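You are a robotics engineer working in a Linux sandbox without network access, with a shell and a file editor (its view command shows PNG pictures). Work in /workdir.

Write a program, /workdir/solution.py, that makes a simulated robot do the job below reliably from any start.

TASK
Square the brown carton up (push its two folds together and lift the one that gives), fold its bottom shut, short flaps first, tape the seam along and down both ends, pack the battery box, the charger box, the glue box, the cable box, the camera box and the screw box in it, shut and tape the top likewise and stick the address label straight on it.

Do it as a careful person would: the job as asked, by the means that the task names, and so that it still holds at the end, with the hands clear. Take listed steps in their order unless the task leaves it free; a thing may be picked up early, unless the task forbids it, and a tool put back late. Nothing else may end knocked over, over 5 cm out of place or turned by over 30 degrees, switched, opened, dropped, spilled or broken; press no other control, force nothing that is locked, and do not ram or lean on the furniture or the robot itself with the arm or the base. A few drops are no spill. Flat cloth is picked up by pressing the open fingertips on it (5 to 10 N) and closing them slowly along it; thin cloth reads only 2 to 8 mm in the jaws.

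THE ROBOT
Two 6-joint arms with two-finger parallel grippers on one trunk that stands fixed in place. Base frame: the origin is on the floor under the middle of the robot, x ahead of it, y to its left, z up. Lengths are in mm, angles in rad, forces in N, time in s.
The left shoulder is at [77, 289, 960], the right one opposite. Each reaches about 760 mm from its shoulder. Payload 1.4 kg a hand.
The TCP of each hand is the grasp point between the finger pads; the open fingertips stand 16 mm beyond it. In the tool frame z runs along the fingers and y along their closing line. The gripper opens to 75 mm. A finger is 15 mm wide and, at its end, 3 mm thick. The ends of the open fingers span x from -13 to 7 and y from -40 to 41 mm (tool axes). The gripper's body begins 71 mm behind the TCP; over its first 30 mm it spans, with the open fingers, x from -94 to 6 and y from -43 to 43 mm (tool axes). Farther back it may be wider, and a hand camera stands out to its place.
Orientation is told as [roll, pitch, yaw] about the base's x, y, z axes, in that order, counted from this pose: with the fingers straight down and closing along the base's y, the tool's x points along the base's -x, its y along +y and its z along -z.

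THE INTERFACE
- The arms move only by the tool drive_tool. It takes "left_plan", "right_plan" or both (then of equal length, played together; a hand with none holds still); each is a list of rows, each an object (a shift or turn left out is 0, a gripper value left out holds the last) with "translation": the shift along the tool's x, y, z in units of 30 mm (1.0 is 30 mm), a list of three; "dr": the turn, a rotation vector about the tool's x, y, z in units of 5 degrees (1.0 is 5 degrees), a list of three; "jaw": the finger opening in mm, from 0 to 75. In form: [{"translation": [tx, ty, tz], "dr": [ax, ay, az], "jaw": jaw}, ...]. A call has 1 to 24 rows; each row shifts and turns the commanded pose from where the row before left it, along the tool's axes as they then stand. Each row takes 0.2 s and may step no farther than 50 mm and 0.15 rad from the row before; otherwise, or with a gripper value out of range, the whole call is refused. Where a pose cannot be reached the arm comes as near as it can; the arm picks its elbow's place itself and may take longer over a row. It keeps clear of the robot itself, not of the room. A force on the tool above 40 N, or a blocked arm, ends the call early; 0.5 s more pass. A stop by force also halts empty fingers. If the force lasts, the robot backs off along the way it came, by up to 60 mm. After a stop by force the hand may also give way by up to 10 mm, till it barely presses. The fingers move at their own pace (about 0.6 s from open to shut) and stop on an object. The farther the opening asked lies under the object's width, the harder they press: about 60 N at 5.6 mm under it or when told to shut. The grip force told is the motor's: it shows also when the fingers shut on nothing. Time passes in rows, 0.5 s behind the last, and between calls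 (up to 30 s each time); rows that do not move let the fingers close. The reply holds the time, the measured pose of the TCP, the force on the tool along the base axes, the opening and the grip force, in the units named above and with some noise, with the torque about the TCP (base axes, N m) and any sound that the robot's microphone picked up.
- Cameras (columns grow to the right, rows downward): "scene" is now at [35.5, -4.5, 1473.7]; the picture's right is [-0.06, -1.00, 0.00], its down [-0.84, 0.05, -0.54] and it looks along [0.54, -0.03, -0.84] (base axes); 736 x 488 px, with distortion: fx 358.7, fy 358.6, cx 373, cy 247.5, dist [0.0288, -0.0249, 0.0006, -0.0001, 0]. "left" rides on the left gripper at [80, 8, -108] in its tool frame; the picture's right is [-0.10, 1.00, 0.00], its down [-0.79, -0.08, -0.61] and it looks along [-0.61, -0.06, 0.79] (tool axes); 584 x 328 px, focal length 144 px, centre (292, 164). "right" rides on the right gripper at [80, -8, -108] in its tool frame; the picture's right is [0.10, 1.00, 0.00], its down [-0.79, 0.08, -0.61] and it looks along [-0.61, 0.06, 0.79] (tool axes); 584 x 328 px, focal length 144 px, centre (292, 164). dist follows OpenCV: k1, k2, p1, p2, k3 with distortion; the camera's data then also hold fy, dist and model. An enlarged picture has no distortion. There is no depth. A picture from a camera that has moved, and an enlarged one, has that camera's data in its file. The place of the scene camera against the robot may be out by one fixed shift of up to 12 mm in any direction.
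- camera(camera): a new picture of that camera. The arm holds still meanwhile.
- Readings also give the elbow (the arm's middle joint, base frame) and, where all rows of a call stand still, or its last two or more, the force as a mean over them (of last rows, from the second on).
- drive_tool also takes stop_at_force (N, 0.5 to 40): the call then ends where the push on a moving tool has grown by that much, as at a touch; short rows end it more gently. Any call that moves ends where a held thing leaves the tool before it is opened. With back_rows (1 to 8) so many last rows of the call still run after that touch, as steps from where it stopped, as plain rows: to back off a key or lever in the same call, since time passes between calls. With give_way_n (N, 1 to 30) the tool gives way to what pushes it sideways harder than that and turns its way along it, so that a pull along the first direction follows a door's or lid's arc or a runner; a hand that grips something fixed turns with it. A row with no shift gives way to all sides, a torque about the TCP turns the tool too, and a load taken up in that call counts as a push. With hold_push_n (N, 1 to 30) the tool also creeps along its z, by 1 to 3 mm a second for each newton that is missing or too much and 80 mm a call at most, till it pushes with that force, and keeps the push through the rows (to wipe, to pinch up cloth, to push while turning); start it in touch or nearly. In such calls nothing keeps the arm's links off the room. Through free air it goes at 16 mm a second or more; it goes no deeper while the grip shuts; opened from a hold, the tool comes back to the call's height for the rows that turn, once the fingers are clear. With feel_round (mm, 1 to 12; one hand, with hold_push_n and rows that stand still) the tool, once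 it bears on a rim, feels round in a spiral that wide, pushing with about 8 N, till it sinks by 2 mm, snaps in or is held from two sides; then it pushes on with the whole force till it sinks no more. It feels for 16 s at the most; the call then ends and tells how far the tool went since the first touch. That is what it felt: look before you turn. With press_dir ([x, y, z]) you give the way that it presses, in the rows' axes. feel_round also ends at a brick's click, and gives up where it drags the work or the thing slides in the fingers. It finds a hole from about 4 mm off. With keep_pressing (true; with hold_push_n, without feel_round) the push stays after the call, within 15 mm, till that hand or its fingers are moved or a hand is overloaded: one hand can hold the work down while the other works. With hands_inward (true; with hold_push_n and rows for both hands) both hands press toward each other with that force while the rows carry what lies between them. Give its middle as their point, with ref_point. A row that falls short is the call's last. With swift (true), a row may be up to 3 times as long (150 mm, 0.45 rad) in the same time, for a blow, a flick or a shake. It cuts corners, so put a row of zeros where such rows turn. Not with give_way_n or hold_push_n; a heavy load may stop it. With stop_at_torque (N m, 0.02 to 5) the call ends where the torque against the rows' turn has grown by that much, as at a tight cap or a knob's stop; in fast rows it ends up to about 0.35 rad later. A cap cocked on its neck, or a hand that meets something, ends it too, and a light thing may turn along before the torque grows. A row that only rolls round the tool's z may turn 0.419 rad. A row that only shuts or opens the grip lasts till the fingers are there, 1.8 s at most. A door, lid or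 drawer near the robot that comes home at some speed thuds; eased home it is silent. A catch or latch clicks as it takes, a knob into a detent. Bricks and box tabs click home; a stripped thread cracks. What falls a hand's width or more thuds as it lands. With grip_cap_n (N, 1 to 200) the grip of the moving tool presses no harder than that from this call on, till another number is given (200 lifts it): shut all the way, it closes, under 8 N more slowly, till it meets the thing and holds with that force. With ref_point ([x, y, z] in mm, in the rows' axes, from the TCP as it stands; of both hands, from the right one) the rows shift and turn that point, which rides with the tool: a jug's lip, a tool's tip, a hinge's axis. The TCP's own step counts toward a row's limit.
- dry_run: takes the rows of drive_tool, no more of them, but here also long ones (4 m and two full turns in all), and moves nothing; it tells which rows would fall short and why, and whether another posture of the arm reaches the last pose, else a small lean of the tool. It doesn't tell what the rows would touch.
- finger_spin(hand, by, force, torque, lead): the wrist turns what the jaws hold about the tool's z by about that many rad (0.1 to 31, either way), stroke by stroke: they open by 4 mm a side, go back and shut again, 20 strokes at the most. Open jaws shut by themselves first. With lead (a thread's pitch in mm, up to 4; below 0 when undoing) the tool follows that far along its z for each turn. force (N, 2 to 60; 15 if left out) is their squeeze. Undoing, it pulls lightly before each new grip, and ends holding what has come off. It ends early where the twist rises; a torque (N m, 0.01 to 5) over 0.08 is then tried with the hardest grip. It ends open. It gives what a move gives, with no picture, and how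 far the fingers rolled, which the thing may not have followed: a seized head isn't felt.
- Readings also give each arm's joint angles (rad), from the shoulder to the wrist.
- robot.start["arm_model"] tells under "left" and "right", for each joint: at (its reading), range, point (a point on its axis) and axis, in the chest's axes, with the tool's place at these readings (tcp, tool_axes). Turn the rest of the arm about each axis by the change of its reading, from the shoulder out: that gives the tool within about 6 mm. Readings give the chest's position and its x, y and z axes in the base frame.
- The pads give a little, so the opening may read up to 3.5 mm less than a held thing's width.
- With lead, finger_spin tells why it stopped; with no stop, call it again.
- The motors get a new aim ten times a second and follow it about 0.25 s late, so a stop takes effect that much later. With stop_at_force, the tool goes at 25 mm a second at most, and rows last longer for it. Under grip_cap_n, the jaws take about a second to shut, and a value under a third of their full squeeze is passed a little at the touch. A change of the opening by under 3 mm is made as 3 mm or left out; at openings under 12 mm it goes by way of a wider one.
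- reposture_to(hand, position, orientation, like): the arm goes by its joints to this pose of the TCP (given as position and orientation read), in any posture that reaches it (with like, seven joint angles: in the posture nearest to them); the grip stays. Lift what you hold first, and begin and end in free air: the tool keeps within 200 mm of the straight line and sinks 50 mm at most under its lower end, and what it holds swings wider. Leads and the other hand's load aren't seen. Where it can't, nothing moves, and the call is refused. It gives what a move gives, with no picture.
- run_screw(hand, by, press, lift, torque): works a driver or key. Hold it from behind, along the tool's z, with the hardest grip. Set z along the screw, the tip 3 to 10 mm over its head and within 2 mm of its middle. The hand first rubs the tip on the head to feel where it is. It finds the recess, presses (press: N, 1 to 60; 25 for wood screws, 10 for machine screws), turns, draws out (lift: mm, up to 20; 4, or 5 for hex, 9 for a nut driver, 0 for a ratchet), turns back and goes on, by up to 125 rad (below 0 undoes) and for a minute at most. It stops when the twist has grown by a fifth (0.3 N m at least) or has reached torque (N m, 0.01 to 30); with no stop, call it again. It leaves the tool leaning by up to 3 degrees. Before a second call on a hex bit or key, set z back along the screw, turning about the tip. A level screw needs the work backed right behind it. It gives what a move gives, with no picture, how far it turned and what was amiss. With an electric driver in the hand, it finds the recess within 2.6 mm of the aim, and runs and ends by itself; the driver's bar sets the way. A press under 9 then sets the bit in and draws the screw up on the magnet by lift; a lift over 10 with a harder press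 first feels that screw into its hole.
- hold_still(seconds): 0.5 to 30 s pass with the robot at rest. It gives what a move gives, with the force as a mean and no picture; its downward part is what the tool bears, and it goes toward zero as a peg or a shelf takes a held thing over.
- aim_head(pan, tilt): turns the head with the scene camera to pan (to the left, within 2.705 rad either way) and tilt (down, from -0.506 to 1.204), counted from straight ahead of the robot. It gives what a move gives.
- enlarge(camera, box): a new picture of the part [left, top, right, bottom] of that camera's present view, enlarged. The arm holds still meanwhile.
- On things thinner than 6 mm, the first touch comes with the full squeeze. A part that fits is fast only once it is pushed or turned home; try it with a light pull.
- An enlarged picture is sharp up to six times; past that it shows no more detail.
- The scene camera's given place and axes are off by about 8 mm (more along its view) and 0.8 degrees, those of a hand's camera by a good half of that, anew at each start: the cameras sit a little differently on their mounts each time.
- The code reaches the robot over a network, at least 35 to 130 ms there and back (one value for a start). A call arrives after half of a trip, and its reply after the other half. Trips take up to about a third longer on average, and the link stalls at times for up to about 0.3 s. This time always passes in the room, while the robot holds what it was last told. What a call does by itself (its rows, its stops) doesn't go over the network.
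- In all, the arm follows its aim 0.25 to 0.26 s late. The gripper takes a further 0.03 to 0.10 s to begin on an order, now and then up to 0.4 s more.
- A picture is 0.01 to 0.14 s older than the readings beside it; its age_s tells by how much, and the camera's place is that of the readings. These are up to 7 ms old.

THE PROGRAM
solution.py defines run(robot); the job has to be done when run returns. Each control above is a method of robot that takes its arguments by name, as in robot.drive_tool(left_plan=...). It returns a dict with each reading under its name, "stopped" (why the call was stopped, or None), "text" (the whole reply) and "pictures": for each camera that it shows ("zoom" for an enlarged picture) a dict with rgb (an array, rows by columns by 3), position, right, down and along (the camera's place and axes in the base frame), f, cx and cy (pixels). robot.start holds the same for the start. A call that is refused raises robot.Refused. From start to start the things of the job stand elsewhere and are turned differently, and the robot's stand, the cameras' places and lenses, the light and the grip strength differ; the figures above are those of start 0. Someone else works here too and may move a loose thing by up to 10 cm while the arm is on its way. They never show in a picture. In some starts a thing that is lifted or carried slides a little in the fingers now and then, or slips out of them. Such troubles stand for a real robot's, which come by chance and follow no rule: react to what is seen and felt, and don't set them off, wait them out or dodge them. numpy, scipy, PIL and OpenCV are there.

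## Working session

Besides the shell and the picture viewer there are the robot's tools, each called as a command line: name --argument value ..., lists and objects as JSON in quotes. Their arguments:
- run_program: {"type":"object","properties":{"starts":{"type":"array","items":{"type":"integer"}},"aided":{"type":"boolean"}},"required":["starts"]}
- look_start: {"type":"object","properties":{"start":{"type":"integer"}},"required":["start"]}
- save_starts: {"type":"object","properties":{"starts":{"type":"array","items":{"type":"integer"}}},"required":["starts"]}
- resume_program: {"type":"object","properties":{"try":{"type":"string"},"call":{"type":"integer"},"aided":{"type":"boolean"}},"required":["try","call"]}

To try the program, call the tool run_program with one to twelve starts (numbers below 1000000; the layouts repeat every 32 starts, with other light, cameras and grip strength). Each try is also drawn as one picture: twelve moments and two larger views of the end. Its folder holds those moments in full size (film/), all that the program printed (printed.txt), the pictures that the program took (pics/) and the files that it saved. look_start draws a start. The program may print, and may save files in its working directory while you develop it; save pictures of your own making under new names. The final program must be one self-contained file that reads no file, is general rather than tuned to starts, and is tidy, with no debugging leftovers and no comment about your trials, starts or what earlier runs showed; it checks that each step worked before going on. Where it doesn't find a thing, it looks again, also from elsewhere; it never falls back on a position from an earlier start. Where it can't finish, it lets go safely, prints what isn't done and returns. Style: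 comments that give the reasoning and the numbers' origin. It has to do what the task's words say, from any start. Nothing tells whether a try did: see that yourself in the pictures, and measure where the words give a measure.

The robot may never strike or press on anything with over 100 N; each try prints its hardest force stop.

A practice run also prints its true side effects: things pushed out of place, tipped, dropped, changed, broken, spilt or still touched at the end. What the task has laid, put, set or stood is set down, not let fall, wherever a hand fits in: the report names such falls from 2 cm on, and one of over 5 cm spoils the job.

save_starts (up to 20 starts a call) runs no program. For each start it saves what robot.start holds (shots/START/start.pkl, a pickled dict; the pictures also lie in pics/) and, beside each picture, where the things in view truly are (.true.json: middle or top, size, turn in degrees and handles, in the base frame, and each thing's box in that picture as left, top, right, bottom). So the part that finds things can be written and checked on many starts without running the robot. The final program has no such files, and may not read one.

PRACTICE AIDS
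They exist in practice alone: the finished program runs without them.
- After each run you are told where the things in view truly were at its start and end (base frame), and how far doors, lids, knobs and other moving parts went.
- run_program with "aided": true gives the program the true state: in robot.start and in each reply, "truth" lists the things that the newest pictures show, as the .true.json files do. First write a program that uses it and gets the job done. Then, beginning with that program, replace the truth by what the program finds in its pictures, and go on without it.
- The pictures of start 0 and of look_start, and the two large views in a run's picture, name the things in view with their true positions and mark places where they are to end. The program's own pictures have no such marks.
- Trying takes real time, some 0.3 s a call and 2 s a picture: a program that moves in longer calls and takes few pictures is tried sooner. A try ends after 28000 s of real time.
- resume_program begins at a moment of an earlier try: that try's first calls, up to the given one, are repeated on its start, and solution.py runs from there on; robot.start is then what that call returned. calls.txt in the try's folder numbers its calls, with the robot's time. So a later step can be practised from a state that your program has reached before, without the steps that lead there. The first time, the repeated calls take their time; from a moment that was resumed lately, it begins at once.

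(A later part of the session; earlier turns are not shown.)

```bash
cd /workdir && cat mk.sh && wc -l src/*.py && grep -n "def long_flap_pose" -A32 src/plan.py src/job.py src/poses.py | head -80 && cat tmp/c8.py | head -50
```

```text
#!/bin/bash
# mk.sh [extra files]: build solution.py from src (+ dev extras)
cd /workdir; ./build.sh src/core.py src/bot.py src/things.py src/see.py src/find.py src/room.py src/poses.py src/scene.py src/plan.py src/job.py "$@"
   241 src/bot.py
   152 src/core.py
   110 src/dbg.py
   119 src/dev.py
    85 src/find.py
   817 src/job.py
   231 src/plan.py
   201 src/poses.py
    97 src/room.py
   297 src/scene.py
   213 src/see.py
   107 src/things.py
  2670 total
src/poses.py:35:def long_flap_pose(hand, place, top, angle, off=3.0):
src/poses.py-36-    """The left fingertip outside the near long flap, the right one outside the far flap, leant as its reach needs."""
src/poses.py-37-    side, arm = SIDE[hand], 67 - 0.12 * max(angle - 50, 0)
src/poses.py-38-    point = local(place, -side * (HALF_WIDE + 2 - arm * sin(angle) + off * cos(angle)), 5 * side - 5, top - 1 + arm * cos(angle) + off * sin(angle))
src/poses.py-39-    forward = 10 if hand == "left" else np.clip(6 + (math.hypot(place[0] + 25, place[1] + 280) - 450) / 2.5, 6, 24)
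src/poses.py-40-    return tip_at(point, leaning(place[2], forward, -48 * side, 90 * side))
src/poses.py-41-
src/poses.py-42-
src/poses.py-43-def straddle_pose(place, top, above):
src/poses.py-44-    """The open left fingers astride the seam, one on each long flap. They stand as upright as the arm's reach
src/poses.py-45-    allows: so they can press hardest."""
src/poses.py-46-    lean = max(25 + (math.hypot(place[0] - 60, place[1] - 300) - 550) / 5, 21) + above / 6
src/poses.py-47-    return tip_at(local(place, 0, 45, top + 1 + above), leaning(place[2], 0, -lean, 90), TIP_CORNER)
src/poses.py-48-
src/poses.py-49-
src/poses.py-50-def pin_pose(place, top, above):
src/poses.py-51-    """The left fingertip on the far flap, beside the roller's track."""
src/poses.py-52-    return tip_at(local(place, 66, 30, top + above), leaning(place[2] - 142, 52, 0, -90))
src/poses.py-53-
src/poses.py-54-
src/poses.py-55-def peering_pose(place, top):
src/poses.py-56-    """The right hand beside the far right end wall, which the scene camera cannot see."""
src/poses.py-57-    return tip_at(local(place, 30, -210, top), leaning(place[2], 60, 0))
src/poses.py-58-
src/poses.py-59-
src/poses.py-60-def taping_pose(place, held, along, height, pitch, aside=0.0):
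src/poses.py-61-    """The right hand level, across the seam, with the gun's head down and pitched toward the way it goes. The
src/poses.py-62-    place given is the roller's; held is the gun's pose in the tool frame."""
src/poses.py-63-    gun = tip_at(local(place, aside, along, height), leaning(place[2], 90, 0, pitch) @ TAPE_GRIP[1].T, ROLLER)
src/poses.py-64-    return compose(gun, inverse(held))
src/poses.py-65-
src/poses.py-66-
src/poses.py-67-def balls_of(name, pose):
__name__='x'
exec(open('/workdir/tmp/v2.py').read())
for place in (vec(410,-35,0),vec(385,-50,0),vec(430,-50,0),vec(400,-110,0),vec(445,-20,0)):
  out=[]
  for f,angles in ((long_flap_pose,(50,70,80,90)),(short_flap_pose,(80,100,120,140,155))):
    for a in angles:
      b=[arm_balls(h,f(h,place,TOP[3],a),0) for h in HANDS]
      d=np.linalg.norm(b[0][:,None,:3]-b[1][:,:3],axis=2)-b[0][:,3:]-b[1][:,3]
      i,j=np.unravel_index(d.argmin(),d.shape)
      out.append((a,round(d.min()),int(i),int(j)))
  print(place,out)
print(long_flap_pose('left',vec(410,-35,0),TOP[3],90))
print(long_flap_pose('right',vec(410,-35,0),TOP[3],90))
```

```bash
cd /workdir && grep -n "def crease_long_flaps" -A48 src/job.py; grep -n "def arm_balls" -A22 src/core.py; grep -n "long_flap_pose" src/*.py
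```

```text
481:    def crease_long_flaps(self):
482-        """Held shut for a while, they spring back to about 53 degrees: near enough for one hand to shut both."""
483-        arms, place, top, entries = self.arms, self.carton[:3], TOP[self.tipped], self.flaps(short=False)
484-
485-        def pose_of(hand, angle, off=3.0):
486-            return long_flap_pose(hand, place, top, angle, off)
487-
488-        def normal_of(hand, angle):
489-            return turn(Z, place[2]) @ vec(SIDE[hand] * cos(angle), 0, -sin(angle))
490-
491-        first = min(self.carton[entries]) - 3
492-        self.come_to_flaps(pose_of, normal_of, first)
493-        self.fold(pose_of, normal_of, np.linspace(first, 90, 10), 5, 8)
494-        arms.together(lambda hand: pose_of(hand, 90), lambda hand: -9 * Z, rows=2)
495-        arms.hold(7)
496-        away = both(lambda hand: turn(Z, place[2]) @ Y * SIDE[hand])
497-        arms.together(lambda hand: pose_of(hand, 90), lambda hand: 0 * Z, rows=2)
498-        arms.follow(both(lambda hand: [pose_of(hand, 70), pose_of(hand, 50, 8), pose_of(hand, 30, 15),
499-                                       shifted(pose_of(hand, 30, 15), 150 * away[hand] + 30 * Z)]), step=12)
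500-        self.expect(entries, 53)
501-        self.check_carton()
502-        if min(self.carton[entries]) < 30:
503-            raise Failed("a long flap springs back too far")
504-
505-    def fold_flaps(self):
506-        """A short flap that stands a few degrees too high jams the long ones, so a second try begins with it too."""
507-        self.check_carton()
508-        self.move_to(self.plan.tipping if self.tipped == 1 else self.plan.packing)
509-        if not self.shut(short=True) or self.carton[self.flaps(short=False)].max() < 25:
510-            self.fold_short_flaps()
511-        self.crease_long_flaps()
512-
513-    # ---- tape
514-
515-    def see_gun_in_hand(self):
516-        if not self.holds("right"):
517-            raise Failed("the tape gun was lost")
518-        views = [self.scene.look("right"), self.scene.look_closer("slip")]
519-        if not self.scene.locate("slip", views, (3, 1, 3, 2, 6, 3), play=15, least=GLIMPSED):
520-            raise Failed("the tape gun does not sit in the hand as it should")
521-        held = gun_in_hand(self.world["slip"])
522-        self.note_grip("right", "gun", inverse(held))
523-        self.arms.arm["right"].point = held[0] + held[1] @ ROLLER
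524-        return held
525-
526-    def shut_long_flaps(self, place, top):
527-        """The open left fingers come down astride the seam and close in as the flaps go down."""
528-        arms = self.arms
529-        arms.arm["left"].point = TIP_CORNER
src/job.py:486:            return long_flap_pose(hand, place, top, angle, off)
src/plan.py:79:                for pose_of in (short_flap_pose, long_flap_pose):
src/poses.py:35:def long_flap_pose(hand, place, top, angle, off=3.0):
```

```bash
cd /workdir && cp -r src tmp/src_ctx19 && sed -i 's/, 5 \* side - 5, top - 1/, 11 * side - 5, top - 1/' src/poses.py && python3 -W ignore tmp/c8.py | head -5; (python3 -W ignore tmp/kin.py 1 14 18 20 | tail -8) & (python3 -W ignore tmp/kin.py 5 10 13 3 | tail -8); wait
```

```text
[410. -35.   0.] [(50, 48, 17, 18), (70, 42, 18, 18), (80, 41, 18, 18), (90, 41, 18, 18), (80, 37, 18, 18), (100, 35, 18, 18), (120, 34, 18, 18), (140, 43, 18, 18), (155, 53, 18, 18)]
[385. -50.   0.] [(50, 55, 17, 17), (70, 47, 17, 18), (80, 44, 0, 0), (90, 44, 0, 0), (80, 37, 18, 18), (100, 35, 18, 18), (120, 34, 18, 18), (140, 43, 18, 18), (155, 51, 60, 60)]
[430. -50.   0.] [(50, 48, 17, 18), (70, 42, 18, 18), (80, 41, 18, 18), (90, 41, 18, 18), (80, 37, 18, 18), (100, 35, 18, 18), (120, 34, 18, 18), (140, 43, 18, 18), (155, 53, 18, 18)]
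[ 400. -110.    0.] [(50, 58, 17, 17), (70, 49, 0, 0), (80, 45, 0, 0), (90, 44, 0, 0), (80, 37, 18, 18), (100, 35, 18, 18), (120, 34, 18, 18), (140, 43, 18, 18), (155, 53, 18, 18)]
[445. -20.   0.] [(50, 48, 17, 18), (70, 42, 18, 18), (80, 41, 18, 18), (90, 41, 18, 18), (80, 37, 18, 18), (100, 35, 18, 18), (120, 34, 18, 18), (140, 43, 18, 18), (155, 53, 18, 18)]
5: near 237 tip [385. -50.   0.] tape [440. -95.  44.] pack [385. -50.   0.] sq [ 455. -260.   -8.] {'put': 9, 'slide_flat': 1, 'carry': 7} calls 543 pics 68 T 1200 cpu 51 []
10: near 249 tip [385. -50.   0.] tape [440. -95.  44.] pack [385. -50.   0.] sq [ 455. -260.   -8.] {'put': 8, 'slide_flat': 1, 'carry': 7} calls 532 pics 68 T 1192 cpu 50 []
13: near 240 tip [385. -50.   0.] tape [440. -95.  44.] pack [385. -50.   0.] sq [ 485. -280.  -16.] {'put': 8, 'slide_flat': 1, 'carry': 7} calls 531 pics 68 T 1189 cpu 44 []
3: near 216 tip [400. -50.   0.] tape [450. -85.  47.] pack [400. -50.   0.] sq [ 455. -240.   -8.] {'put': 9, 'slide_flat': 1, 'carry': 6} calls 536 pics 65 T 1177 cpu 38 []
1: near 336 tip [415. -50.   0.] tape [450. -85.  47.] pack [400. -50.   0.] sq [ 515. -140.    0.] {'put': 8, 'slide_flat': 1, 'carry': 7} calls 529 pics 68 T 1161 cpu 36 []
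14: near 183 tip [340.  -5.   0.] tape [ 400. -135.   41.] pack [340.  -5.   0.] sq [ 455. -220.   -8.] {'put': 10, 'slide_flat': 1, 'carry': 6} calls 537 pics 65 T 1172 cpu 41 []
18: near 204 tip [355. -50.   0.] tape [ 420. -115.   41.] pack [355. -50.   0.] sq [ 455. -280.  -16.] {'put': 10, 'slide_flat': 1, 'carry': 7} calls 556 pics 68 T 1231 cpu 46 []
20: near 246 tip [400. -50.   0.] tape [ 430. -105.   44.] pack [400. -50.   0.] sq [ 455. -280.  -16.] {'put': 10, 'slide_flat': 4, 'carry': 7} calls 591 pics 71 T 1306 cpu 57 []
```

```bash
cd /workdir && ./mk.sh src/dbg.py && wc solution.py && grep -c truth solution.py
```

```text
  2551  16621 133251 solution.py
1
```

run_program --starts '[1024,1025,1026,1027,1034,1035,1037,1038]'

```text
start 1024: the program ran to its end; ended at 1449 s after 824 calls; force stops 0; side effects: none; picture: runs/112_start1024/film.png
truly, at the start (base frame, mm): brown carton middle [501.0, -134.0, 742.0], turned -102.0 degrees; battery box middle [346.0, 21.0, 749.0], turned -77.0 degrees; brown carton inside top [457.0, -125.0, 828.0], turned -102.0 degrees; charger box middle [384.0, 131.0, 757.0], turned -24.0 degrees; glue box middle [626.0, 223.0, 753.0], turned -175.0 degrees; cable box middle [577.0, 56.0, 752.0], turned -111.0 degrees; camera box middle [453.0, 259.0, 751.0], turned 21.0 degrees; screw box middle [490.0, 65.0, 750.0], turned -156.0 degrees; address label middle [674.0, 62.0, 815.0], turned -78.0 degrees; brown carton front bottom flap middle [409.0, -115.0, 742.0], turned to 0.0 degrees (shut 90.0, open 0.0); brown carton back bottom flap middle [375.0, -282.0, 752.0], turned to 0.0 degrees (shut 90.0, open 0.0); brown carton left bottom flap middle [420.0, -82.0, 749.0], turned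 to 0.0 degrees (shut 90.0, open 0.0); brown carton back wall middle [467.0, -301.0, 752.0], turned to 178.0 degrees (shut 90.0, open 0.0); brown carton left wall middle [508.0, -100.0, 749.0], turned to 2.0 degrees (shut 90.0, open 0.0); brown carton front top flap middle [593.0, -153.0, 742.0], turned to 0.0 degrees (shut 90.0, open 0.0); brown carton left top flap middle [596.0, -118.0, 749.0], turned to 0.0 degrees (shut 90.0, open 0.0)
truly, at the end (base frame, mm): brown carton middle [484.0, -57.0, 792.0], turned -45.0 degrees; address label middle [394.0, -156.0, 845.0], turned -135.0 degrees
truly, parts that move: brown carton front bottom flap turns from 90 (shut) to 0 (open) degrees: 0 at the start, -0.1 to 90.3 on the way, 90 at the end; brown carton back bottom flap turns from 90 (shut) to 0 (open) degrees: 0 at the start, 0 to 90.3 on the way, 90 at the end; brown carton left bottom flap turns from 90 (shut) to 0 (open) degrees: 0 at the start, -0.6 to 155.6 on the way, 89.7 at the end; brown carton back wall turns from 90 (shut) to 0 (open) degrees: 178 at the start, 45 to 178 on the way, 88.7 at the end; brown carton left wall turns from 90 (shut) to 0 (open) degrees: 2 at the start, 2 to 92.9 on the way, 91.3 at the end; brown carton front top flap turns from 90 (shut) to 0 (open) degrees: 0 at the start, 0 to 90.3 on the way, 90.2 at the end; brown carton left top flap turns from 90 (shut) to 0 (open) degrees: 0 at the start, 0 to 152.4 on the way, 90 at the end; brown carton right bottom flap turns from 90 (shut) to 0 (open) degrees: -0 at the start, -0 to 152.1 on the way, 89.7 at the end
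tape the top: a move was cut short (stopped in row 6 (right hand): the held thing left the tool; the commanded pose is now the measured one)
the gun has slipped out
tape the top: a move was cut short (stopped in row 6 (right hand): the held thing left the tool; the commanded pose is now the measured one)
the gun has slipped out
The parcel is packed, taped and labelled.

start 1025: the program ran to its end; ended at 1324 s after 761 calls; force stops 0; side effects: none; picture: runs/112_start1025/film.png
truly, at the start (base frame, mm): brown carton middle [491.0, -140.0, 742.0], turned -61.0 degrees; battery box middle [402.0, 78.0, 749.0], turned 52.0 degrees; brown carton inside top [452.0, -162.0, 828.0], turned -61.0 degrees; charger box middle [456.0, 178.0, 757.0], turned 19.0 degrees; glue box middle [615.0, 361.0, 753.0], turned -123.0 degrees; cable box middle [556.0, 81.0, 752.0], turned 32.0 degrees; camera box middle [611.0, 178.0, 751.0], turned -4.0 degrees; screw box middle [400.0, 266.0, 750.0], turned 7.0 degrees; address label middle [737.0, 103.0, 815.0], turned -84.0 degrees; brown carton left bottom flap middle [395.0, -153.0, 749.0], turned to 0.0 degrees (shut 90.0, open 0.0); brown carton front bottom flap middle [408.0, -185.0, 742.0], turned to 0.0 degrees (shut 90.0, open 0.0); brown carton left wall middle [474.0, -109.0, 749.0], turned to 2.0 degrees (shut 90.0, open 0.0); brown carton left top flap middle [553.0, -66.0, 749.0], turned to 0.0 degrees (shut 90.0, open 0.0); brown carton front top flap middle [573.0, -95.0, 742.0], turned to 0.0 degrees (shut 90.0, open 0.0); brown carton back bottom flap middle [490.0, -334.0, 752.0], turned to 0.0 degrees (shut 90.0, open 0.0); brown carton back wall middle [573.0, -289.0, 752.0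], turned to 178.0 degrees (shut 90.0, open 0.0)
truly, at the end (base frame, mm): brown carton middle [493.0, -40.0, 792.0], turned -46.0 degrees; address label middle [404.0, -137.0, 845.0], turned -136.0 degrees
truly, parts that move: brown carton left bottom flap turns from 90 (shut) to 0 (open) degrees: 0 at the start, 0 to 157.8 on the way, 89.7 at the end; brown carton front bottom flap turns from 90 (shut) to 0 (open) degrees: 0 at the start, -0.1 to 90.4 on the way, 90 at the end; brown carton left wall turns from 90 (shut) to 0 (open) degrees: 2 at the start, 2 to 93.7 on the way, 88.4 at the end; brown carton left top flap turns from 90 (shut) to 0 (open) degrees: 0 at the start, -1.3 to 161.6 on the way, 95.7 at the end; brown carton front top flap turns from 90 (shut) to 0 (open) degrees: 0 at the start, -1.1 to 90.4 on the way, 90.3 at the end; brown carton back bottom flap turns from 90 (shut) to 0 (open) degrees: 0 at the start, 0 to 90.4 on the way, 90 at the end; brown carton back wall turns from 90 (shut) to 0 (open) degrees: 178 at the start, 45 to 178 on the way, 91.6 at the end; brown carton back top flap turns from 90 (shut) to 0 (open) degrees: 0 at the start, 0 to 90.3 on the way, 90.1 at the end
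The parcel is packed, taped and labelled.

start 1026: the program ran to its end; ended at 1326 s after 750 calls; force stops 0; side effects: none; picture: runs/112_start1026/film.png
truly, at the start (base frame, mm): brown carton middle [475.0, -125.0, 742.0], turned -66.0 degrees; battery box middle [432.0, 260.0, 749.0], turned 111.0 degrees; brown carton inside top [435.0, -143.0, 828.0], turned -66.0 degrees; charger box middle [516.0, 243.0, 757.0], turned 87.0 degrees; glue box middle [568.0, 404.0, 753.0], turned 29.0 degrees; cable box middle [544.0, 83.0, 752.0], turned 165.0 degrees; camera box middle [444.0, 127.0, 751.0], turned -150.0 degrees; screw box middle [595.0, 165.0, 750.0], turned -164.0 degrees; address label middle [755.0, 221.0, 815.0], turned -92.0 degrees; brown carton left bottom flap middle [379.0, -130.0, 749.0], turned to 0.0 degrees (shut 90.0, open 0.0); brown carton front bottom flap middle [390.0, -163.0, 742.0], turned to 0.0 degrees (shut 90.0, open 0.0); brown carton left wall middle [461.0, -93.0, 749.0], turned to 2.0 degrees (shut 90.0, open 0.0); brown carton left top flap middle [544.0, -57.0, 749.0], turned to 0.0 degrees (shut 90.0, open 0.0); brown carton front top flap middle [561.0, -88.0, 742.0], turned to 0.0 degrees (shut 90.0, open 0.0); brown carton back bottom flap middle [458.0, -319.0, 752.0], turned to 0.0 degrees (shut 90.0, open 0.0); brown carton back wall middle [544.0, -281.0, 752.0], turned to 178.0 degrees (shut 90.0, open 0.0)
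truly, at the end (base frame, mm): brown carton middle [500.0, -36.0, 792.0], turned -45.0 degrees; address label middle [418.0, -135.0, 845.0], turned -136.0 degrees
truly, parts that move: brown carton left bottom flap turns from 90 (shut) to 0 (open) degrees: 0 at the start, 0 to 157.5 on the way, 89.7 at the end; brown carton front bottom flap turns from 90 (shut) to 0 (open) degrees: 0 at the start, -1.5 to 90.4 on the way, 90 at the end; brown carton left wall turns from 90 (shut) to 0 (open) degrees: 2 at the start, 2 to 94 on the way, 89.9 at the end; brown carton left top flap turns from 90 (shut) to 0 (open) degrees: 0 at the start, -0.1 to 156.3 on the way, 92.5 at the end; brown carton front top flap turns from 90 (shut) to 0 (open) degrees: 0 at the start, -1.1 to 90.4 on the way, 90.3 at the end; brown carton back bottom flap turns from 90 (shut) to 0 (open) degrees: 0 at the start, -1.5 to 90.3 on the way, 90 at the end; brown carton back wall turns from 90 (shut) to 0 (open) degrees: 178 at the start, 45 to 178 on the way, 90.1 at the end; brown carton back top flap turns from 90 (shut) to 0 (open) degrees: 0 at the start, -0.1 to 90.4 on the way, 90.3 at the end
The parcel is packed, taped and labelled.

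start 1027: the program ran to its end; ended at 1272 s after 714 calls; force stops 0; side effects: none; picture: runs/112_start1027/film.png
truly, at the start (base frame, mm): brown carton middle [395.0, -235.0, 742.0], turned -99.0 degrees; battery box middle [333.0, 6.0, 749.0], turned 125.0 degrees; brown carton inside top [351.0, -228.0, 828.0], turned -99.0 degrees; charger box middle [369.0, 258.0, 757.0], turned -5.0 degrees; glue box middle [356.0, 138.0, 753.0], turned 102.0 degrees; cable box middle [473.0, -13.0, 752.0], turned 27.0 degrees; camera box middle [446.0, 67.0, 751.0], turned 4.0 degrees; screw box middle [578.0, 196.0, 750.0], turned 90.0 degrees; address label middle [645.0, 44.0, 815.0], turned -113.0 degrees; brown carton left wall middle [401.0, -201.0, 749.0], turned to 2.0 degrees (shut 90.0, open 0.0); brown carton front bottom flap middle [303.0, -220.0, 742.0], turned to 0.0 degrees (shut 90.0, open 0.0); brown carton left bottom flap middle [312.0, -186.0, 749.0], turned to 0.0 degrees (shut 90.0, open 0.0); brown carton back wall middle [368.0, -403.0, 752.0], turned to 178.0 degrees (shut 90.0, open 0.0); brown carton front top flap middle [488.0, -251.0, 742.0], turned to 0.0 degrees (shut 90.0, open 0.0); brown carton left top flap middle [490.0, -216.0, 749.0], turned to 0.0 degrees (shut 90.0, open 0.0); brown carton back bottom flap middle [275.0, -388.0, 752.0], turned to 0.0 degrees (shut 90.0, open 0.0)
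truly, at the end (base frame, mm): brown carton middle [503.0, -49.0, 792.0], turned -46.0 degrees; address label middle [409.0, -146.0, 845.0], turned -137.0 degrees; red tape gun middle [467.0, -665.0, 769.0], turned 20.0 degrees
truly, parts that move: brown carton left wall turns from 90 (shut) to 0 (open) degrees: 2 at the start, 2 to 92.9 on the way, 88.8 at the end; brown carton front bottom flap turns from 90 (shut) to 0 (open) degrees: 0 at the start, -0.1 to 90.4 on the way, 90 at the end; brown carton left bottom flap turns from 90 (shut) to 0 (open) degrees: 0 at the start, 0 to 155.3 on the way, 89.7 at the end; brown carton back wall turns from 90 (shut) to 0 (open) degrees: 178 at the start, 45 to 178 on the way, 91.2 at the end; brown carton front top flap turns from 90 (shut) to 0 (open) degrees: 0 at the start, -0.5 to 90.4 on the way, 90.3 at the end; brown carton left top flap turns from 90 (shut) to 0 (open) degrees: 0 at the start, 0 to 156.8 on the way, 92.7 at the end; brown carton back bottom flap turns from 90 (shut) to 0 (open) degrees: 0 at the start, 0 to 90.3 on the way, 90 at the end; brown carton back top flap turns from 90 (shut) to 0 (open) degrees: 0 at the start, -1.5 to 90.4 on the way, 90.2 at the end
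The parcel is packed, taped and labelled.

start 1034: the program ran to its end; ended at 216 s after 143 calls; force stops 0; side effects: order battery on the floor; order battery was dropped, not set down; picture: runs/112_start1034/film.png
truly, at the start (base frame, mm): brown carton middle [440.0, -255.0, 742.0], turned -90.0 degrees; battery box middle [378.0, -70.0, 749.0], turned -148.0 degrees; brown carton inside top [395.0, -255.0, 828.0], turned -90.0 degrees; charger box middle [348.0, 162.0, 757.0], turned -155.0 degrees; glue box middle [271.0, 159.0, 753.0], turned 82.0 degrees; cable box middle [513.0, -99.0, 752.0], turned -9.0 degrees; camera box middle [311.0, 29.0, 751.0], turned 40.0 degrees; screw box middle [433.0, 139.0, 750.0], turned -81.0 degrees; address label middle [615.0, 0.0, 815.0], turned -90.0 degrees; brown carton left bottom flap middle [350.0, -220.0, 749.0], turned to 0.0 degrees (shut 90.0, open 0.0); brown carton front bottom flap middle [346.0, -255.0, 742.0], turned to 0.0 degrees (shut 90.0, open 0.0); brown carton left wall middle [440.0, -220.0, 749.0], turned to 2.0 degrees (shut 90.0, open 0.0); brown carton back bottom flap middle [346.0, -425.0, 752.0], turned to 0.0 degrees (shut 90.0, open 0.0); brown carton left top flap middle [530.0, -220.0, 749.0], turned to 0.0 degrees (shut 90.0, open 0.0); brown carton front top flap middle [534.0, -255.0, 742.0], turned to 0.0 degrees (shut 90.0, open 0.0); brown carton back wall middle [440.0, -425.0, 752.0], turned to 178.0 degrees (shut 90.0, open 0.0)
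truly, at the end (base frame, mm): brown carton middle [440.0, -255.0, 742.0], turned -90.0 degrees; battery box middle [467.0, 541.0, 9.0], turned 15.0 degrees; brown carton inside top [395.0, -255.0, 828.0], turned -90.0 degrees; charger box middle [348.0, 162.0, 757.0], turned -155.0 degrees; glue box middle [271.0, 159.0, 753.0], turned 82.0 degrees; cable box middle [513.0, -99.0, 752.0], turned -9.0 degrees; camera box middle [275.0, 286.0, 751.0], turned -90.0 degrees; screw box middle [433.0, 139.0, 750.0], turned -81.0 degrees; address label middle [615.0, 0.0, 815.0], turned -90.0 degrees; brown carton back bottom flap middle [346.0, -425.0, 752.0], turned to 0.0 degrees (shut 90.0, open 0.0); brown carton back wall middle [440.0, -425.0, 752.0], turned to 178.0 degrees (shut 90.0, open 0.0); red tape gun middle [449.0, -723.0, 769.0], turned 5.0 degrees; brown carton front bottom flap middle [346.0, -255.0, 742.0], turned to 0.0 degrees (shut 90.0, open 0.0)
truly, parts that move: brown carton left bottom flap turns from 90 (shut) to 0 (open) degrees: 0 at the start, 0 to 0 on the way, 0 at the end; brown carton front bottom flap turns from 90 (shut) to 0 (open) degrees: 0 at the start, 0 to 0 on the way, 0 at the end; brown carton left wall turns from 90 (shut) to 0 (open) degrees: 2 at the start, 2 to 2 on the way, 2 at the end; brown carton back bottom flap turns from 90 (shut) to 0 (open) degrees: 0 at the start, 0 to 0 on the way, 0 at the end; brown carton left top flap turns from 90 (shut) to 0 (open) degrees: 0 at the start, 0 to 0 on the way, 0 at the end; brown carton front top flap turns from 90 (shut) to 0 (open) degrees: 0 at the start, 0 to 0 on the way, 0 at the end; brown carton back wall turns from 90 (shut) to 0 (open) degrees: 178 at the start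, 178 to 178 on the way, 178 at the end; brown carton back top flap turns from 90 (shut) to 0 (open) degrees: 0 at the start, 0 to 0 on the way, 0 at the end
make room: a move was cut short (stopped in row 7 (left hand): the held thing left the tool; the commanded pose is now the measured one)
the battery has slipped out
make room: the battery is not in sight
make room: the battery is not in sight
make room: the battery is not in sight
make room: the battery is not in sight
make room: the battery is not in sight
Not done: make room; square the carton up; turn its bottom up; fold the bottom flaps; tape the bottom; stand it upright; pack the battery box; pack the charger box; pack the glue box; pack the cable box; pack the camera box; pack the screw box; fold the top flaps; tape the top; stick the label on

start 1035: the program ran to its end; ended at 1364 s after 776 calls; force stops 0; side effects: none; picture: runs/112_start1035/film.png
truly, at the start (base frame, mm): brown carton middle [428.0, -151.0, 742.0], turned -78.0 degrees; battery box middle [392.0, 48.0, 749.0], turned -101.0 degrees; brown carton inside top [384.0, -160.0, 828.0], turned -78.0 degrees; charger box middle [283.0, 316.0, 757.0], turned -88.0 degrees; glue box middle [531.0, 324.0, 753.0], turned -20.0 degrees; cable box middle [372.0, 372.0, 752.0], turned 79.0 degrees; camera box middle [521.0, 45.0, 751.0], turned -59.0 degrees; screw box middle [453.0, 137.0, 750.0], turned 5.0 degrees; address label middle [646.0, 154.0, 815.0], turned -108.0 degrees; brown carton left bottom flap middle [332.0, -135.0, 749.0], turned to 0.0 degrees (shut 90.0, open 0.0); brown carton front bottom flap middle [336.0, -170.0, 742.0], turned to 0.0 degrees (shut 90.0, open 0.0); brown carton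 left wall middle [420.0, -116.0, 749.0], turned to 2.0 degrees (shut 90.0, open 0.0); brown carton left top flap middle [508.0, -98.0, 749.0], turned to 0.0 degrees (shut 90.0, open 0.0); brown carton back bottom flap middle [371.0, -336.0, 752.0], turned to 0.0 degrees (shut 90.0, open 0.0); brown carton back wall middle [463.0, -317.0, 752.0], turned to 178.0 degrees (shut 90.0, open 0.0); brown carton back top flap middle [555.0, -297.0, 752.0], turned to 0.0 degrees (shut 90.0, open 0.0)
truly, at the end (base frame, mm): brown carton middle [475.0, -23.0, 792.0], turned -45.0 degrees; address label middle [385.0, -120.0, 845.0], turned -135.0 degrees; red tape gun middle [441.0, -597.0, 769.0], turned 7.0 degrees
truly, parts that move: brown carton left bottom flap turns from 90 (shut) to 0 (open) degrees: 0 at the start, 0 to 155.2 on the way, 89.7 at the end; brown carton front bottom flap turns from 90 (shut) to 0 (open) degrees: 0 at the start, -0.1 to 90.4 on the way, 90 at the end; brown carton left wall turns from 90 (shut) to 0 (open) degrees: 2 at the start, 2 to 93 on the way, 88.2 at the end; brown carton left top flap turns from 90 (shut) to 0 (open) degrees: 0 at the start, 0 to 159.3 on the way, 94 at the end; brown carton back bottom flap turns from 90 (shut) to 0 (open) degrees: 0 at the start, 0 to 90.3 on the way, 90 at the end; brown carton back wall turns from 90 (shut) to 0 (open) degrees: 178 at the start, 45 to 178 on the way, 91.8 at the end; brown carton back top flap turns from 90 (shut) to 0 (open) degrees: 0 at the start, 0 to 90.3 on the way, 90.1 at the end; brown carton front top flap turns from 90 (shut) to 0 (open) degrees: 0 at the start, 0 to 90.3 on the way, 90.3 at the end
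make room: a move was cut short (stopped in row 5 (left hand): the held thing left the tool; the commanded pose is now the measured one)
the battery has slipped out
pack the battery box: a move was cut short (stopped in row 1 (left hand): the held thing left the tool; the commanded pose is now the measured one)
the battery has slipped out
pack the battery box: a move was cut short (stopped in row 5 (left hand): the held thing left the tool; the commanded pose is now the measured one)
the battery has slipped out
The parcel is packed, taped and labelled.

start 1037: the program ran to its end; ended at 1737 s after 943 calls; force stops 1, the hardest at 40 N; side effects: none; picture: runs/112_start1037/film.png
truly, at the start (base frame, mm): brown carton middle [492.0, -318.0, 742.0], turned -87.0 degrees; battery box middle [324.0, -95.0, 749.0], turned 121.0 degrees; brown carton inside top [447.0, -321.0, 828.0], turned -87.0 degrees; charger box middle [303.0, 120.0, 757.0], turned 20.0 degrees; glue box middle [438.0, 194.0, 753.0], turned 56.0 degrees; cable box middle [488.0, -93.0, 752.0], turned 176.0 degrees; camera box middle [536.0, 166.0, 751.0], turned 54.0 degrees; screw box middle [537.0, 76.0, 750.0], turned -118.0 degrees; address label middle [615.0, 0.0, 815.0], turned -90.0 degrees; brown carton left bottom flap middle [400.0, -288.0, 749.0], turned to 0.0 degrees (shut 90.0, open 0.0); brown carton front bottom flap middle [398.0, -324.0, 742.0], turned to 0.0 degrees (shut 90.0, open 0.0); brown carton left wall middle [490.0, -283.0, 749.0], turned to 2.0 degrees (shut 90.0, open 0.0); brown carton left top flap middle [579.0, -278.0, 749.0], turned to 0.0 degrees (shut 90.0, open 0.0); brown carton front top flap middle [585.0, -313.0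, 742.0], turned to 0.0 degrees (shut 90.0, open 0.0); brown carton back bottom flap middle [407.0, -493.0, 752.0], turned to 0.0 degrees (shut 90.0, open 0.0); brown carton back wall middle [501.0, -488.0, 752.0], turned to 178.0 degrees (shut 90.0, open 0.0)
truly, at the end (base frame, mm): brown carton middle [455.0, -100.0, 792.0], turned -46.0 degrees; address label middle [366.0, -197.0, 845.0], turned -136.0 degrees; brown carton back wall middle [331.0, -222.0, 792.0], turned to 90.5 degrees (shut 90.0, open 0.0); red tape gun middle [440.0, -719.0, 769.0], turned 5.0 degrees; brown carton back top flap middle [362.0, -192.0, 843.0], turned to 90.2 degrees (shut 90.0, open 0.0)
truly, parts that move: brown carton left bottom flap turns from 90 (shut) to 0 (open) degrees: 0 at the start, -1.9 to 155.8 on the way, 89.7 at the end; brown carton front bottom flap turns from 90 (shut) to 0 (open) degrees: 0 at the start, -1.7 to 90.4 on the way, 90 at the end; brown carton left wall turns from 90 (shut) to 0 (open) degrees: 2 at the start, 2 to 119.4 on the way, 89.5 at the end; brown carton left top flap turns from 90 (shut) to 0 (open) degrees: 0 at the start, 0 to 157.6 on the way, 93 at the end; brown carton front top flap turns from 90 (shut) to 0 (open) degrees: 0 at the start, 0 to 90.4 on the way, 90.3 at the end; brown carton back bottom flap turns from 90 (shut) to 0 (open) degrees: 0 at the start, -1.6 to 90.4 on the way, 90 at the end; brown carton back wall turns from 90 (shut) to 0 (open) degrees: 178 at the start, 45 to 178 on the way, 90.5 at the end; brown carton back top flap turns from 90 (shut) to 0 (open) degrees: 0 at the start, 0 to 90.5 on the way, 90.2 at the end
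square the carton up: the right hand cannot reach [ 388. -603.  783.]
square the carton up: a move was cut short (stopped in row 10 (right hand): the force on the tool passed its limit at 40 N (the readings are from after the stop); the commanded pose is now the measured one)
square the carton up: the walls are caught
The parcel is packed, taped and labelled.

start 1038: the program ran to its end; ended at 1181 s after 648 calls; force stops 0; side effects: none; picture: runs/112_start1038/film.png
truly, at the start (base frame, mm): battery box middle [285.0, -15.0, 749.0], turned 2.0 degrees; brown carton inside top [345.0, -205.0, 828.0], turned -90.0 degrees; charger box middle [240.0, 65.0, 757.0], turned -93.0 degrees; glue box middle [343.0, 63.0, 753.0], turned 13.0 degrees; cable box middle [415.0, -15.0, 752.0], turned -2.0 degrees; camera box middle [421.0, 141.0, 751.0], turned 111.0 degrees; screw box middle [286.0, 201.0, 750.0], turned 6.0 degrees; address label middle [565.0, 50.0, 815.0], turned -90.0 degrees; brown carton left wall middle [390.0, -170.0, 749.0], turned to 2.0 degrees (shut 90.0, open 0.0); brown carton left bottom flap middle [300.0, -170.0, 749.0], turned to 0.0 degrees (shut 90.0, open 0.0); brown carton front bottom flap middle [296.0, -205.0, 742.0], turned to 0.0 degrees (shut 90.0, open 0.0); brown carton left top flap middle [480.0, -170.0, 749.0], turned to 0.0 degrees (shut 90.0, open 0.0); brown carton front top flap middle [484.0, -205.0, 742.0], turned to 0.0 degrees (shut 90.0, open 0.0); brown carton back wall middle [390.0, -375.0, 752.0], turned to 178.0 degrees (shut 90.0, open 0.0); brown carton back bottom flap middle [296.0, -375.0, 752.0], turned to 0.0 degrees (shut 90.0, open 0.0); brown carton back top flap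 middle [484.0, -375.0, 752.0], turned to 0.0 degrees (shut 90.0, open 0.0)
truly, at the end (base frame, mm): brown carton middle [322.0, -4.0, 876.0], turned -96.0 degrees; battery box middle [422.0, 331.0, 749.0], turned 0.0 degrees; brown carton inside top [409.0, -13.0, 921.0], turned -96.0 degrees; charger box middle [332.0, 334.0, 757.0], turned 92.0 degrees; glue box middle [375.0, 256.0, 753.0], turned 1.0 degrees; cable box middle [421.0, 179.0, 752.0], turned 0.0 degrees; camera box middle [255.0, 330.0, 751.0], turned 90.0 degrees; screw box middle [285.0, 207.0, 750.0], turned -45.0 degrees; address label middle [565.0, 50.0, 815.0], turned -90.0 degrees; red tape gun middle [389.0, -667.0, 769.0], turned 5.0 degrees
truly, parts that move: brown carton left wall turns from 90 (shut) to 0 (open) degrees: 2 at the start, 2 to 107.8 on the way, 88.4 at the end; brown carton left bottom flap turns from 90 (shut) to 0 (open) degrees: 0 at the start, -0.3 to 153.6 on the way, 90.2 at the end; brown carton front bottom flap turns from 90 (shut) to 0 (open) degrees: 0 at the start, -2.2 to 17 on the way, 4.7 at the end; brown carton left top flap turns from 90 (shut) to 0 (open) degrees: 0 at the start, 0 to 0 on the way, 0 at the end; brown carton front top flap turns from 90 (shut) to 0 (open) degrees: 0 at the start, -1.3 to 0.6 on the way, -0.8 at the end; brown carton back wall turns from 90 (shut) to 0 (open) degrees: 178 at the start, 45 to 178 on the way, 91.6 at the end; brown carton back bottom flap turns from 90 (shut) to 0 (open) degrees: 0 at the start, -2.1 to 64.8 on the way, 29.8 at the end; brown carton back top flap turns from 90 (shut) to 0 (open) degrees: 0 at the start, 0 to 1.4 on the way, 1.3 at the end
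make room: a move was cut short (row 11 (row 11: the arm would meet the robot's body; short by 4.0 mm and 0.035 rad))
make room: the fingers did not close on the cable
square the carton up: the walls are caught
fold the bottom flaps: a long flap springs back too far
fold the bottom flaps: a long flap springs back too far
fold the bottom flaps: a long flap springs back too far
fold the bottom flaps: a long flap springs back too far
fold the bottom flaps: a long flap springs back too far
fold the bottom flaps: a long flap springs back too far
Not done: fold the bottom flaps; tape the bottom; stand it upright; pack the battery box; pack the charger box; pack the glue box; pack the cable box; pack the camera box; pack the screw box; fold the top flaps; tape the top; stick the label on
```

View /workdir/runs/112_start1034/film.png

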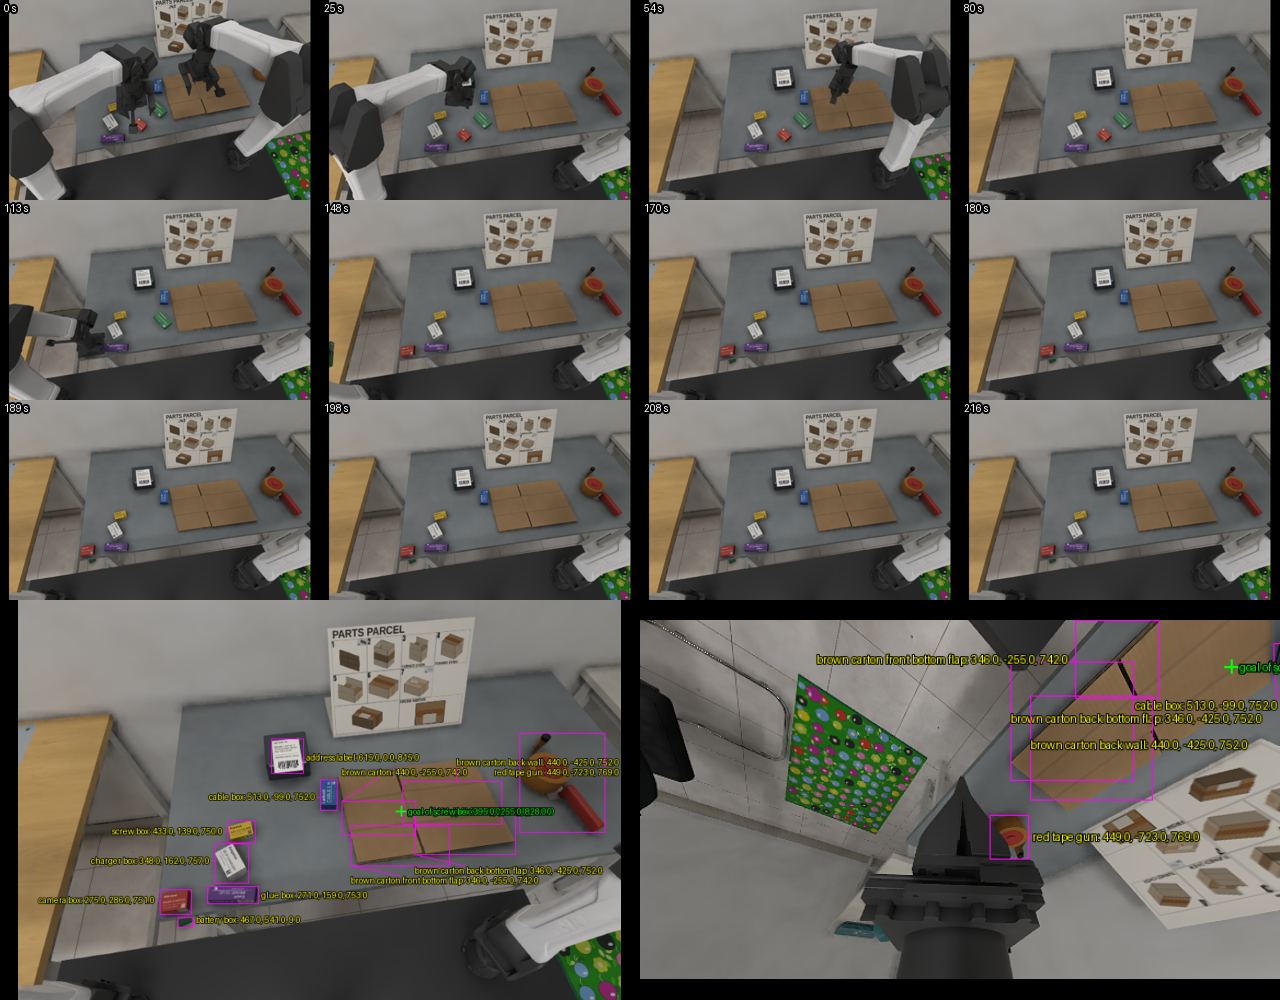

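```bash
cd /workdir; cat src/dbg.py | head -110; grep -n '' runs/112_start1034/log.txt | cut -c1-220 | sed -n 1,400p | grep -n -i 'EXC\|=====' | head
```

```text
# ======== development logging (never part of the final file)
import copy, pickle, time, traceback
np.set_printoptions(precision=1, suppress=True, linewidth=250)
LOGF = open('log.txt', 'w'); REC = {'views': {}, 'fits': [], 'states': []}; TRUTH = {}; NOW = {'n': 0, 't': 0, 'depth': 0}
def log(*a):
    print(f"[{NOW['n']:3d} {NOW['t']:4.0f}]" + ' ' * NOW['depth'], *a, file=LOGF, flush=True)
class Spy:
    def __init__(s, robot): s._r = robot; s.start = robot.start; s.Refused = robot.Refused
    def __getattr__(s, name):
        f = getattr(s._r, name)
        def g(**k):
            r = f(**k); NOW['n'] += 1; NOW['t'] = r.get('t', NOW['t'])
            for t in r.get('truth', []): TRUTH[t['name'].replace('brown carton ', '')] = dict(t, n=NOW['n'])
            return r
        return g
def true_of(name):
    if name == 'carton':
        s = ''
        if 'inside' in TRUTH: s += f"inside {TRUTH['inside'].get('top')} {TRUTH['inside'].get('yaw')} "
        for k, t in TRUTH.items():
            if 'now' in t and t['n'] == NOW['n'] and k != 'back wall': s += ''.join(w[0] for w in k.replace(' flap', '').split()) + f"={t['now']:.0f} "
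        return s
    t = TRUTH.get({'gun': 'red tape gun', 'slip': 'red tape gun', 'label': 'address label'}.get(name, name + ' box'))
    return t and f"{t.get('centre')} {t.get('yaw')} tilt {t.get('tilt')} @{t['n']}"
_look = Scene.look
def look(self, camera, box=None):
    v = _look(self, camera, box); v.n = NOW['n']
    REC['views'][v.n] = {k: x for k, x in vars(v).items() if k not in ('rgb', 'light', 'tint', 'matches')}; REC['grey'] = self.grey
    return v
Scene.look = look
_fit = fit
def fit(world, views, names, free, plays):
    before = copy.deepcopy(world); t0 = time.process_time(); share = _fit(world, views, names, free, plays)
    REC['fits'].append((NOW['n'], before, [v.n for v in views], names, free, plays, share, copy.deepcopy(world)))
    if names == ['carton'] and share < 0.8 and len(plays) > 3: pass
    elif len(names) == 1: log(f'FIT {names[0]} {share:.2f}', [v.n for v in views], world[names[0]], '| true', true_of(names[0]))
    else: log(f'FIT {share:.2f} cpu {time.process_time() - t0:.1f}', {k: world[k] for k in free if k in ERRORS})
    return share
WATCH = []
def true_roller(arms):
    g = TRUTH['red tape gun']; p, R = arms.pose('right'); c = np.array(g['centre']); d = unit(c - g['handles'][0]); z = -R[:, 2]; z = unit(z - d * (z @ d))
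    gx = from_rotvec(-z * math.atan2(18, 93.5)) @ d
    return c + 141.5 * gx - 50.5 * np.cross(z, gx), gx
def watch_carton(arms): return '| ' + true_of('carton')
def watch_roller(arms):
    t = TRUTH['inside']; K = turn(Z, wrap(t['yaw'], 180) + 90); p, gx = true_roller(arms); g = K.T @ gx
    return f"| roller {np.round(K.T @ (p - t['top'])).astype(int)} g{math.degrees(math.atan2(g[1], -g[2])):.0f} skew{math.degrees(g[0]):.0f} in {t['top']} {t['yaw']}"
def force_of(arms, h):
    a = arms.arm[h]; q = read_joints(arms.reply, h); c = joints_for(h, *a.sent)
    if c is None: return np.zeros(3)
    w = 1 / (stiction(q) * STIFFNESS); tau = (c - q - a.bend(q, 0 * Z)) * STIFFNESS
    return np.linalg.lstsq(a.lever(q, a.point) * w[:, None], tau * w, rcond=None)[0]
def lead_of(arms, h, sent):
    q = joints_for(h, *sent); d = apart(sent, read_pose(arms.reply, h))[0]
    j = 0 if q is None else np.abs(q - read_joints(arms.reply, h)).max()
    return f' LEAD{d:.0f}/{j:.2f}' if (d > 78 or j > 0.19) and np.any(arms.arm[h].push) else ''
_send = Arms.send
def send(self, commands, jaw, options):
    try: _send(self, commands, jaw, options)
    finally:
        r = self.reply
        log(f'm{len(commands) - 1}', *(f"{h[0]}:{np.round(self.spot(h)).astype(int)} lag{np.round(self.lag(h)).astype(int)} P{np.round(self.arm[h].push).astype(int)} w{self.width(h):.0f}{lead_of(self, h, commands[-1][h])}" for h in commands[0]),
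            r['stopped'] or '', *(v for k, v in r.items() if 'sound' in k or 'heard' in k or 'reach' in k), *(w(self) for w in WATCH))
Arms.send = send
def traced(name, f):
    def g(self, *a, **k):
        log('>', name, *(x for x in a if isinstance(x, (str, int)) or (isinstance(x, np.ndarray) and x.size < 5))); NOW['depth'] += 1
        try: return f(self, *a, **k)
        except Exception as e:
            log('EXC', name, repr(e)); raise
        finally: NOW['depth'] -= 1
    return g
for _n in ('look_round make_room take put park keep_room slide_flat hold_ledge square_once carry draw_near fold_short_flaps crease_long_flaps see_gun_in_hand shut_long_flaps lay_tape tape pack '
           'take_label stick_label return_gun back_off').split():
    if hasattr(Job, _n): setattr(Job, _n, traced(_n, getattr(Job, _n)))
STOP_AFTER = None
_attempt = Job.attempt
def attempt(self, name, step):
    log('=====', name)
    REC['states'].append((NOW['n'], name, pickle.dumps((self.world, {h: vars(a) for h, a in self.arms.arm.items()}, self.scene.on_table, self.scene.feeder, self.scene.grey,
                                                        self.held, self.packed, self.gun_home, self.plan and {k: v for k, v in vars(self.plan).items() if k != 'scene'}))))
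    try: ok = _attempt(self, name, step)
    except Exception:
        log(traceback.format_exc()); print(traceback.format_exc()[-700:]); ok = False
    if name == 'look round' and ok:
        REC['world'] = copy.deepcopy(self.world); p = self.plan
        log('PLAN', p.tipping, p.taping, p.packing, p.squaring, 'table', self.world['table'].ravel(), 'board', self.world['board'])
        for k in ('carton', 'gun', 'label', *BOXES): log(k, self.world[k][:3], true_of(k))
    pickle.dump(REC, open('rec.pkl', 'wb'))
    return ok and name != STOP_AFTER
Job.attempt = attempt
OLDS = None
_steps = Job.steps
def steps(self):
    s = _steps(self)
    if not OLDS: return s
    OLD = min(OLDS, key=lambda o: abs(o[0] - self.robot.start['t']))
    import base64
    world, arm, self.scene.on_table, self.scene.feeder, self.scene.grey, self.held, self.packed, self.gun_home, plan = pickle.loads(base64.b64decode(OLD[2]))
    self.world.update(world); self.plan = Plan.__new__(Plan); vars(self.plan).update(plan, scene=self.scene)
    for h in HANDS:
        vars(self.arms.arm[h]).update(arm[h]); log(h, 'off', apart(self.arms.pose(h), self.arms.goal(h)))
    self.scene.aim(*HEAD[0])
    return s[[name for name, _ in s].index(OLD[1]):]
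Job.steps = steps
_run = run
def run(robot):
    _run(Spy(robot))
1:1:[  0    0] ===== look round
59:59:[ 42   80] ===== make room
112:112:[ 84  161]     EXC put Failed('a move was cut short (stopped in row 7 (left hand): the held thing left the tool; the commanded pose is now the measured one)')
113:113:[ 84  161]    EXC put Failed('a move was cut short (stopped in row 7 (left hand): the held thing left the tool; the commanded pose is now the measured one)')
114:114:[ 84  161]   EXC park Failed('a move was cut short (stopped in row 7 (left hand): the held thing left the tool; the commanded pose is now the measured one)')
115:115:[ 84  161]  EXC make_room Failed('a move was cut short (stopped in row 7 (left hand): the held thing left the tool; the commanded pose is now the measured one)')
122:122:[ 96  175]  EXC make_room Failed('the battery is not in sight')
128:128:[107  185]  EXC make_room Failed('the battery is not in sight')
134:134:[118  194]  EXC make_room Failed('the battery is not in sight')
140:140:[129  204]  EXC make_room Failed('the battery is not in sight')
```

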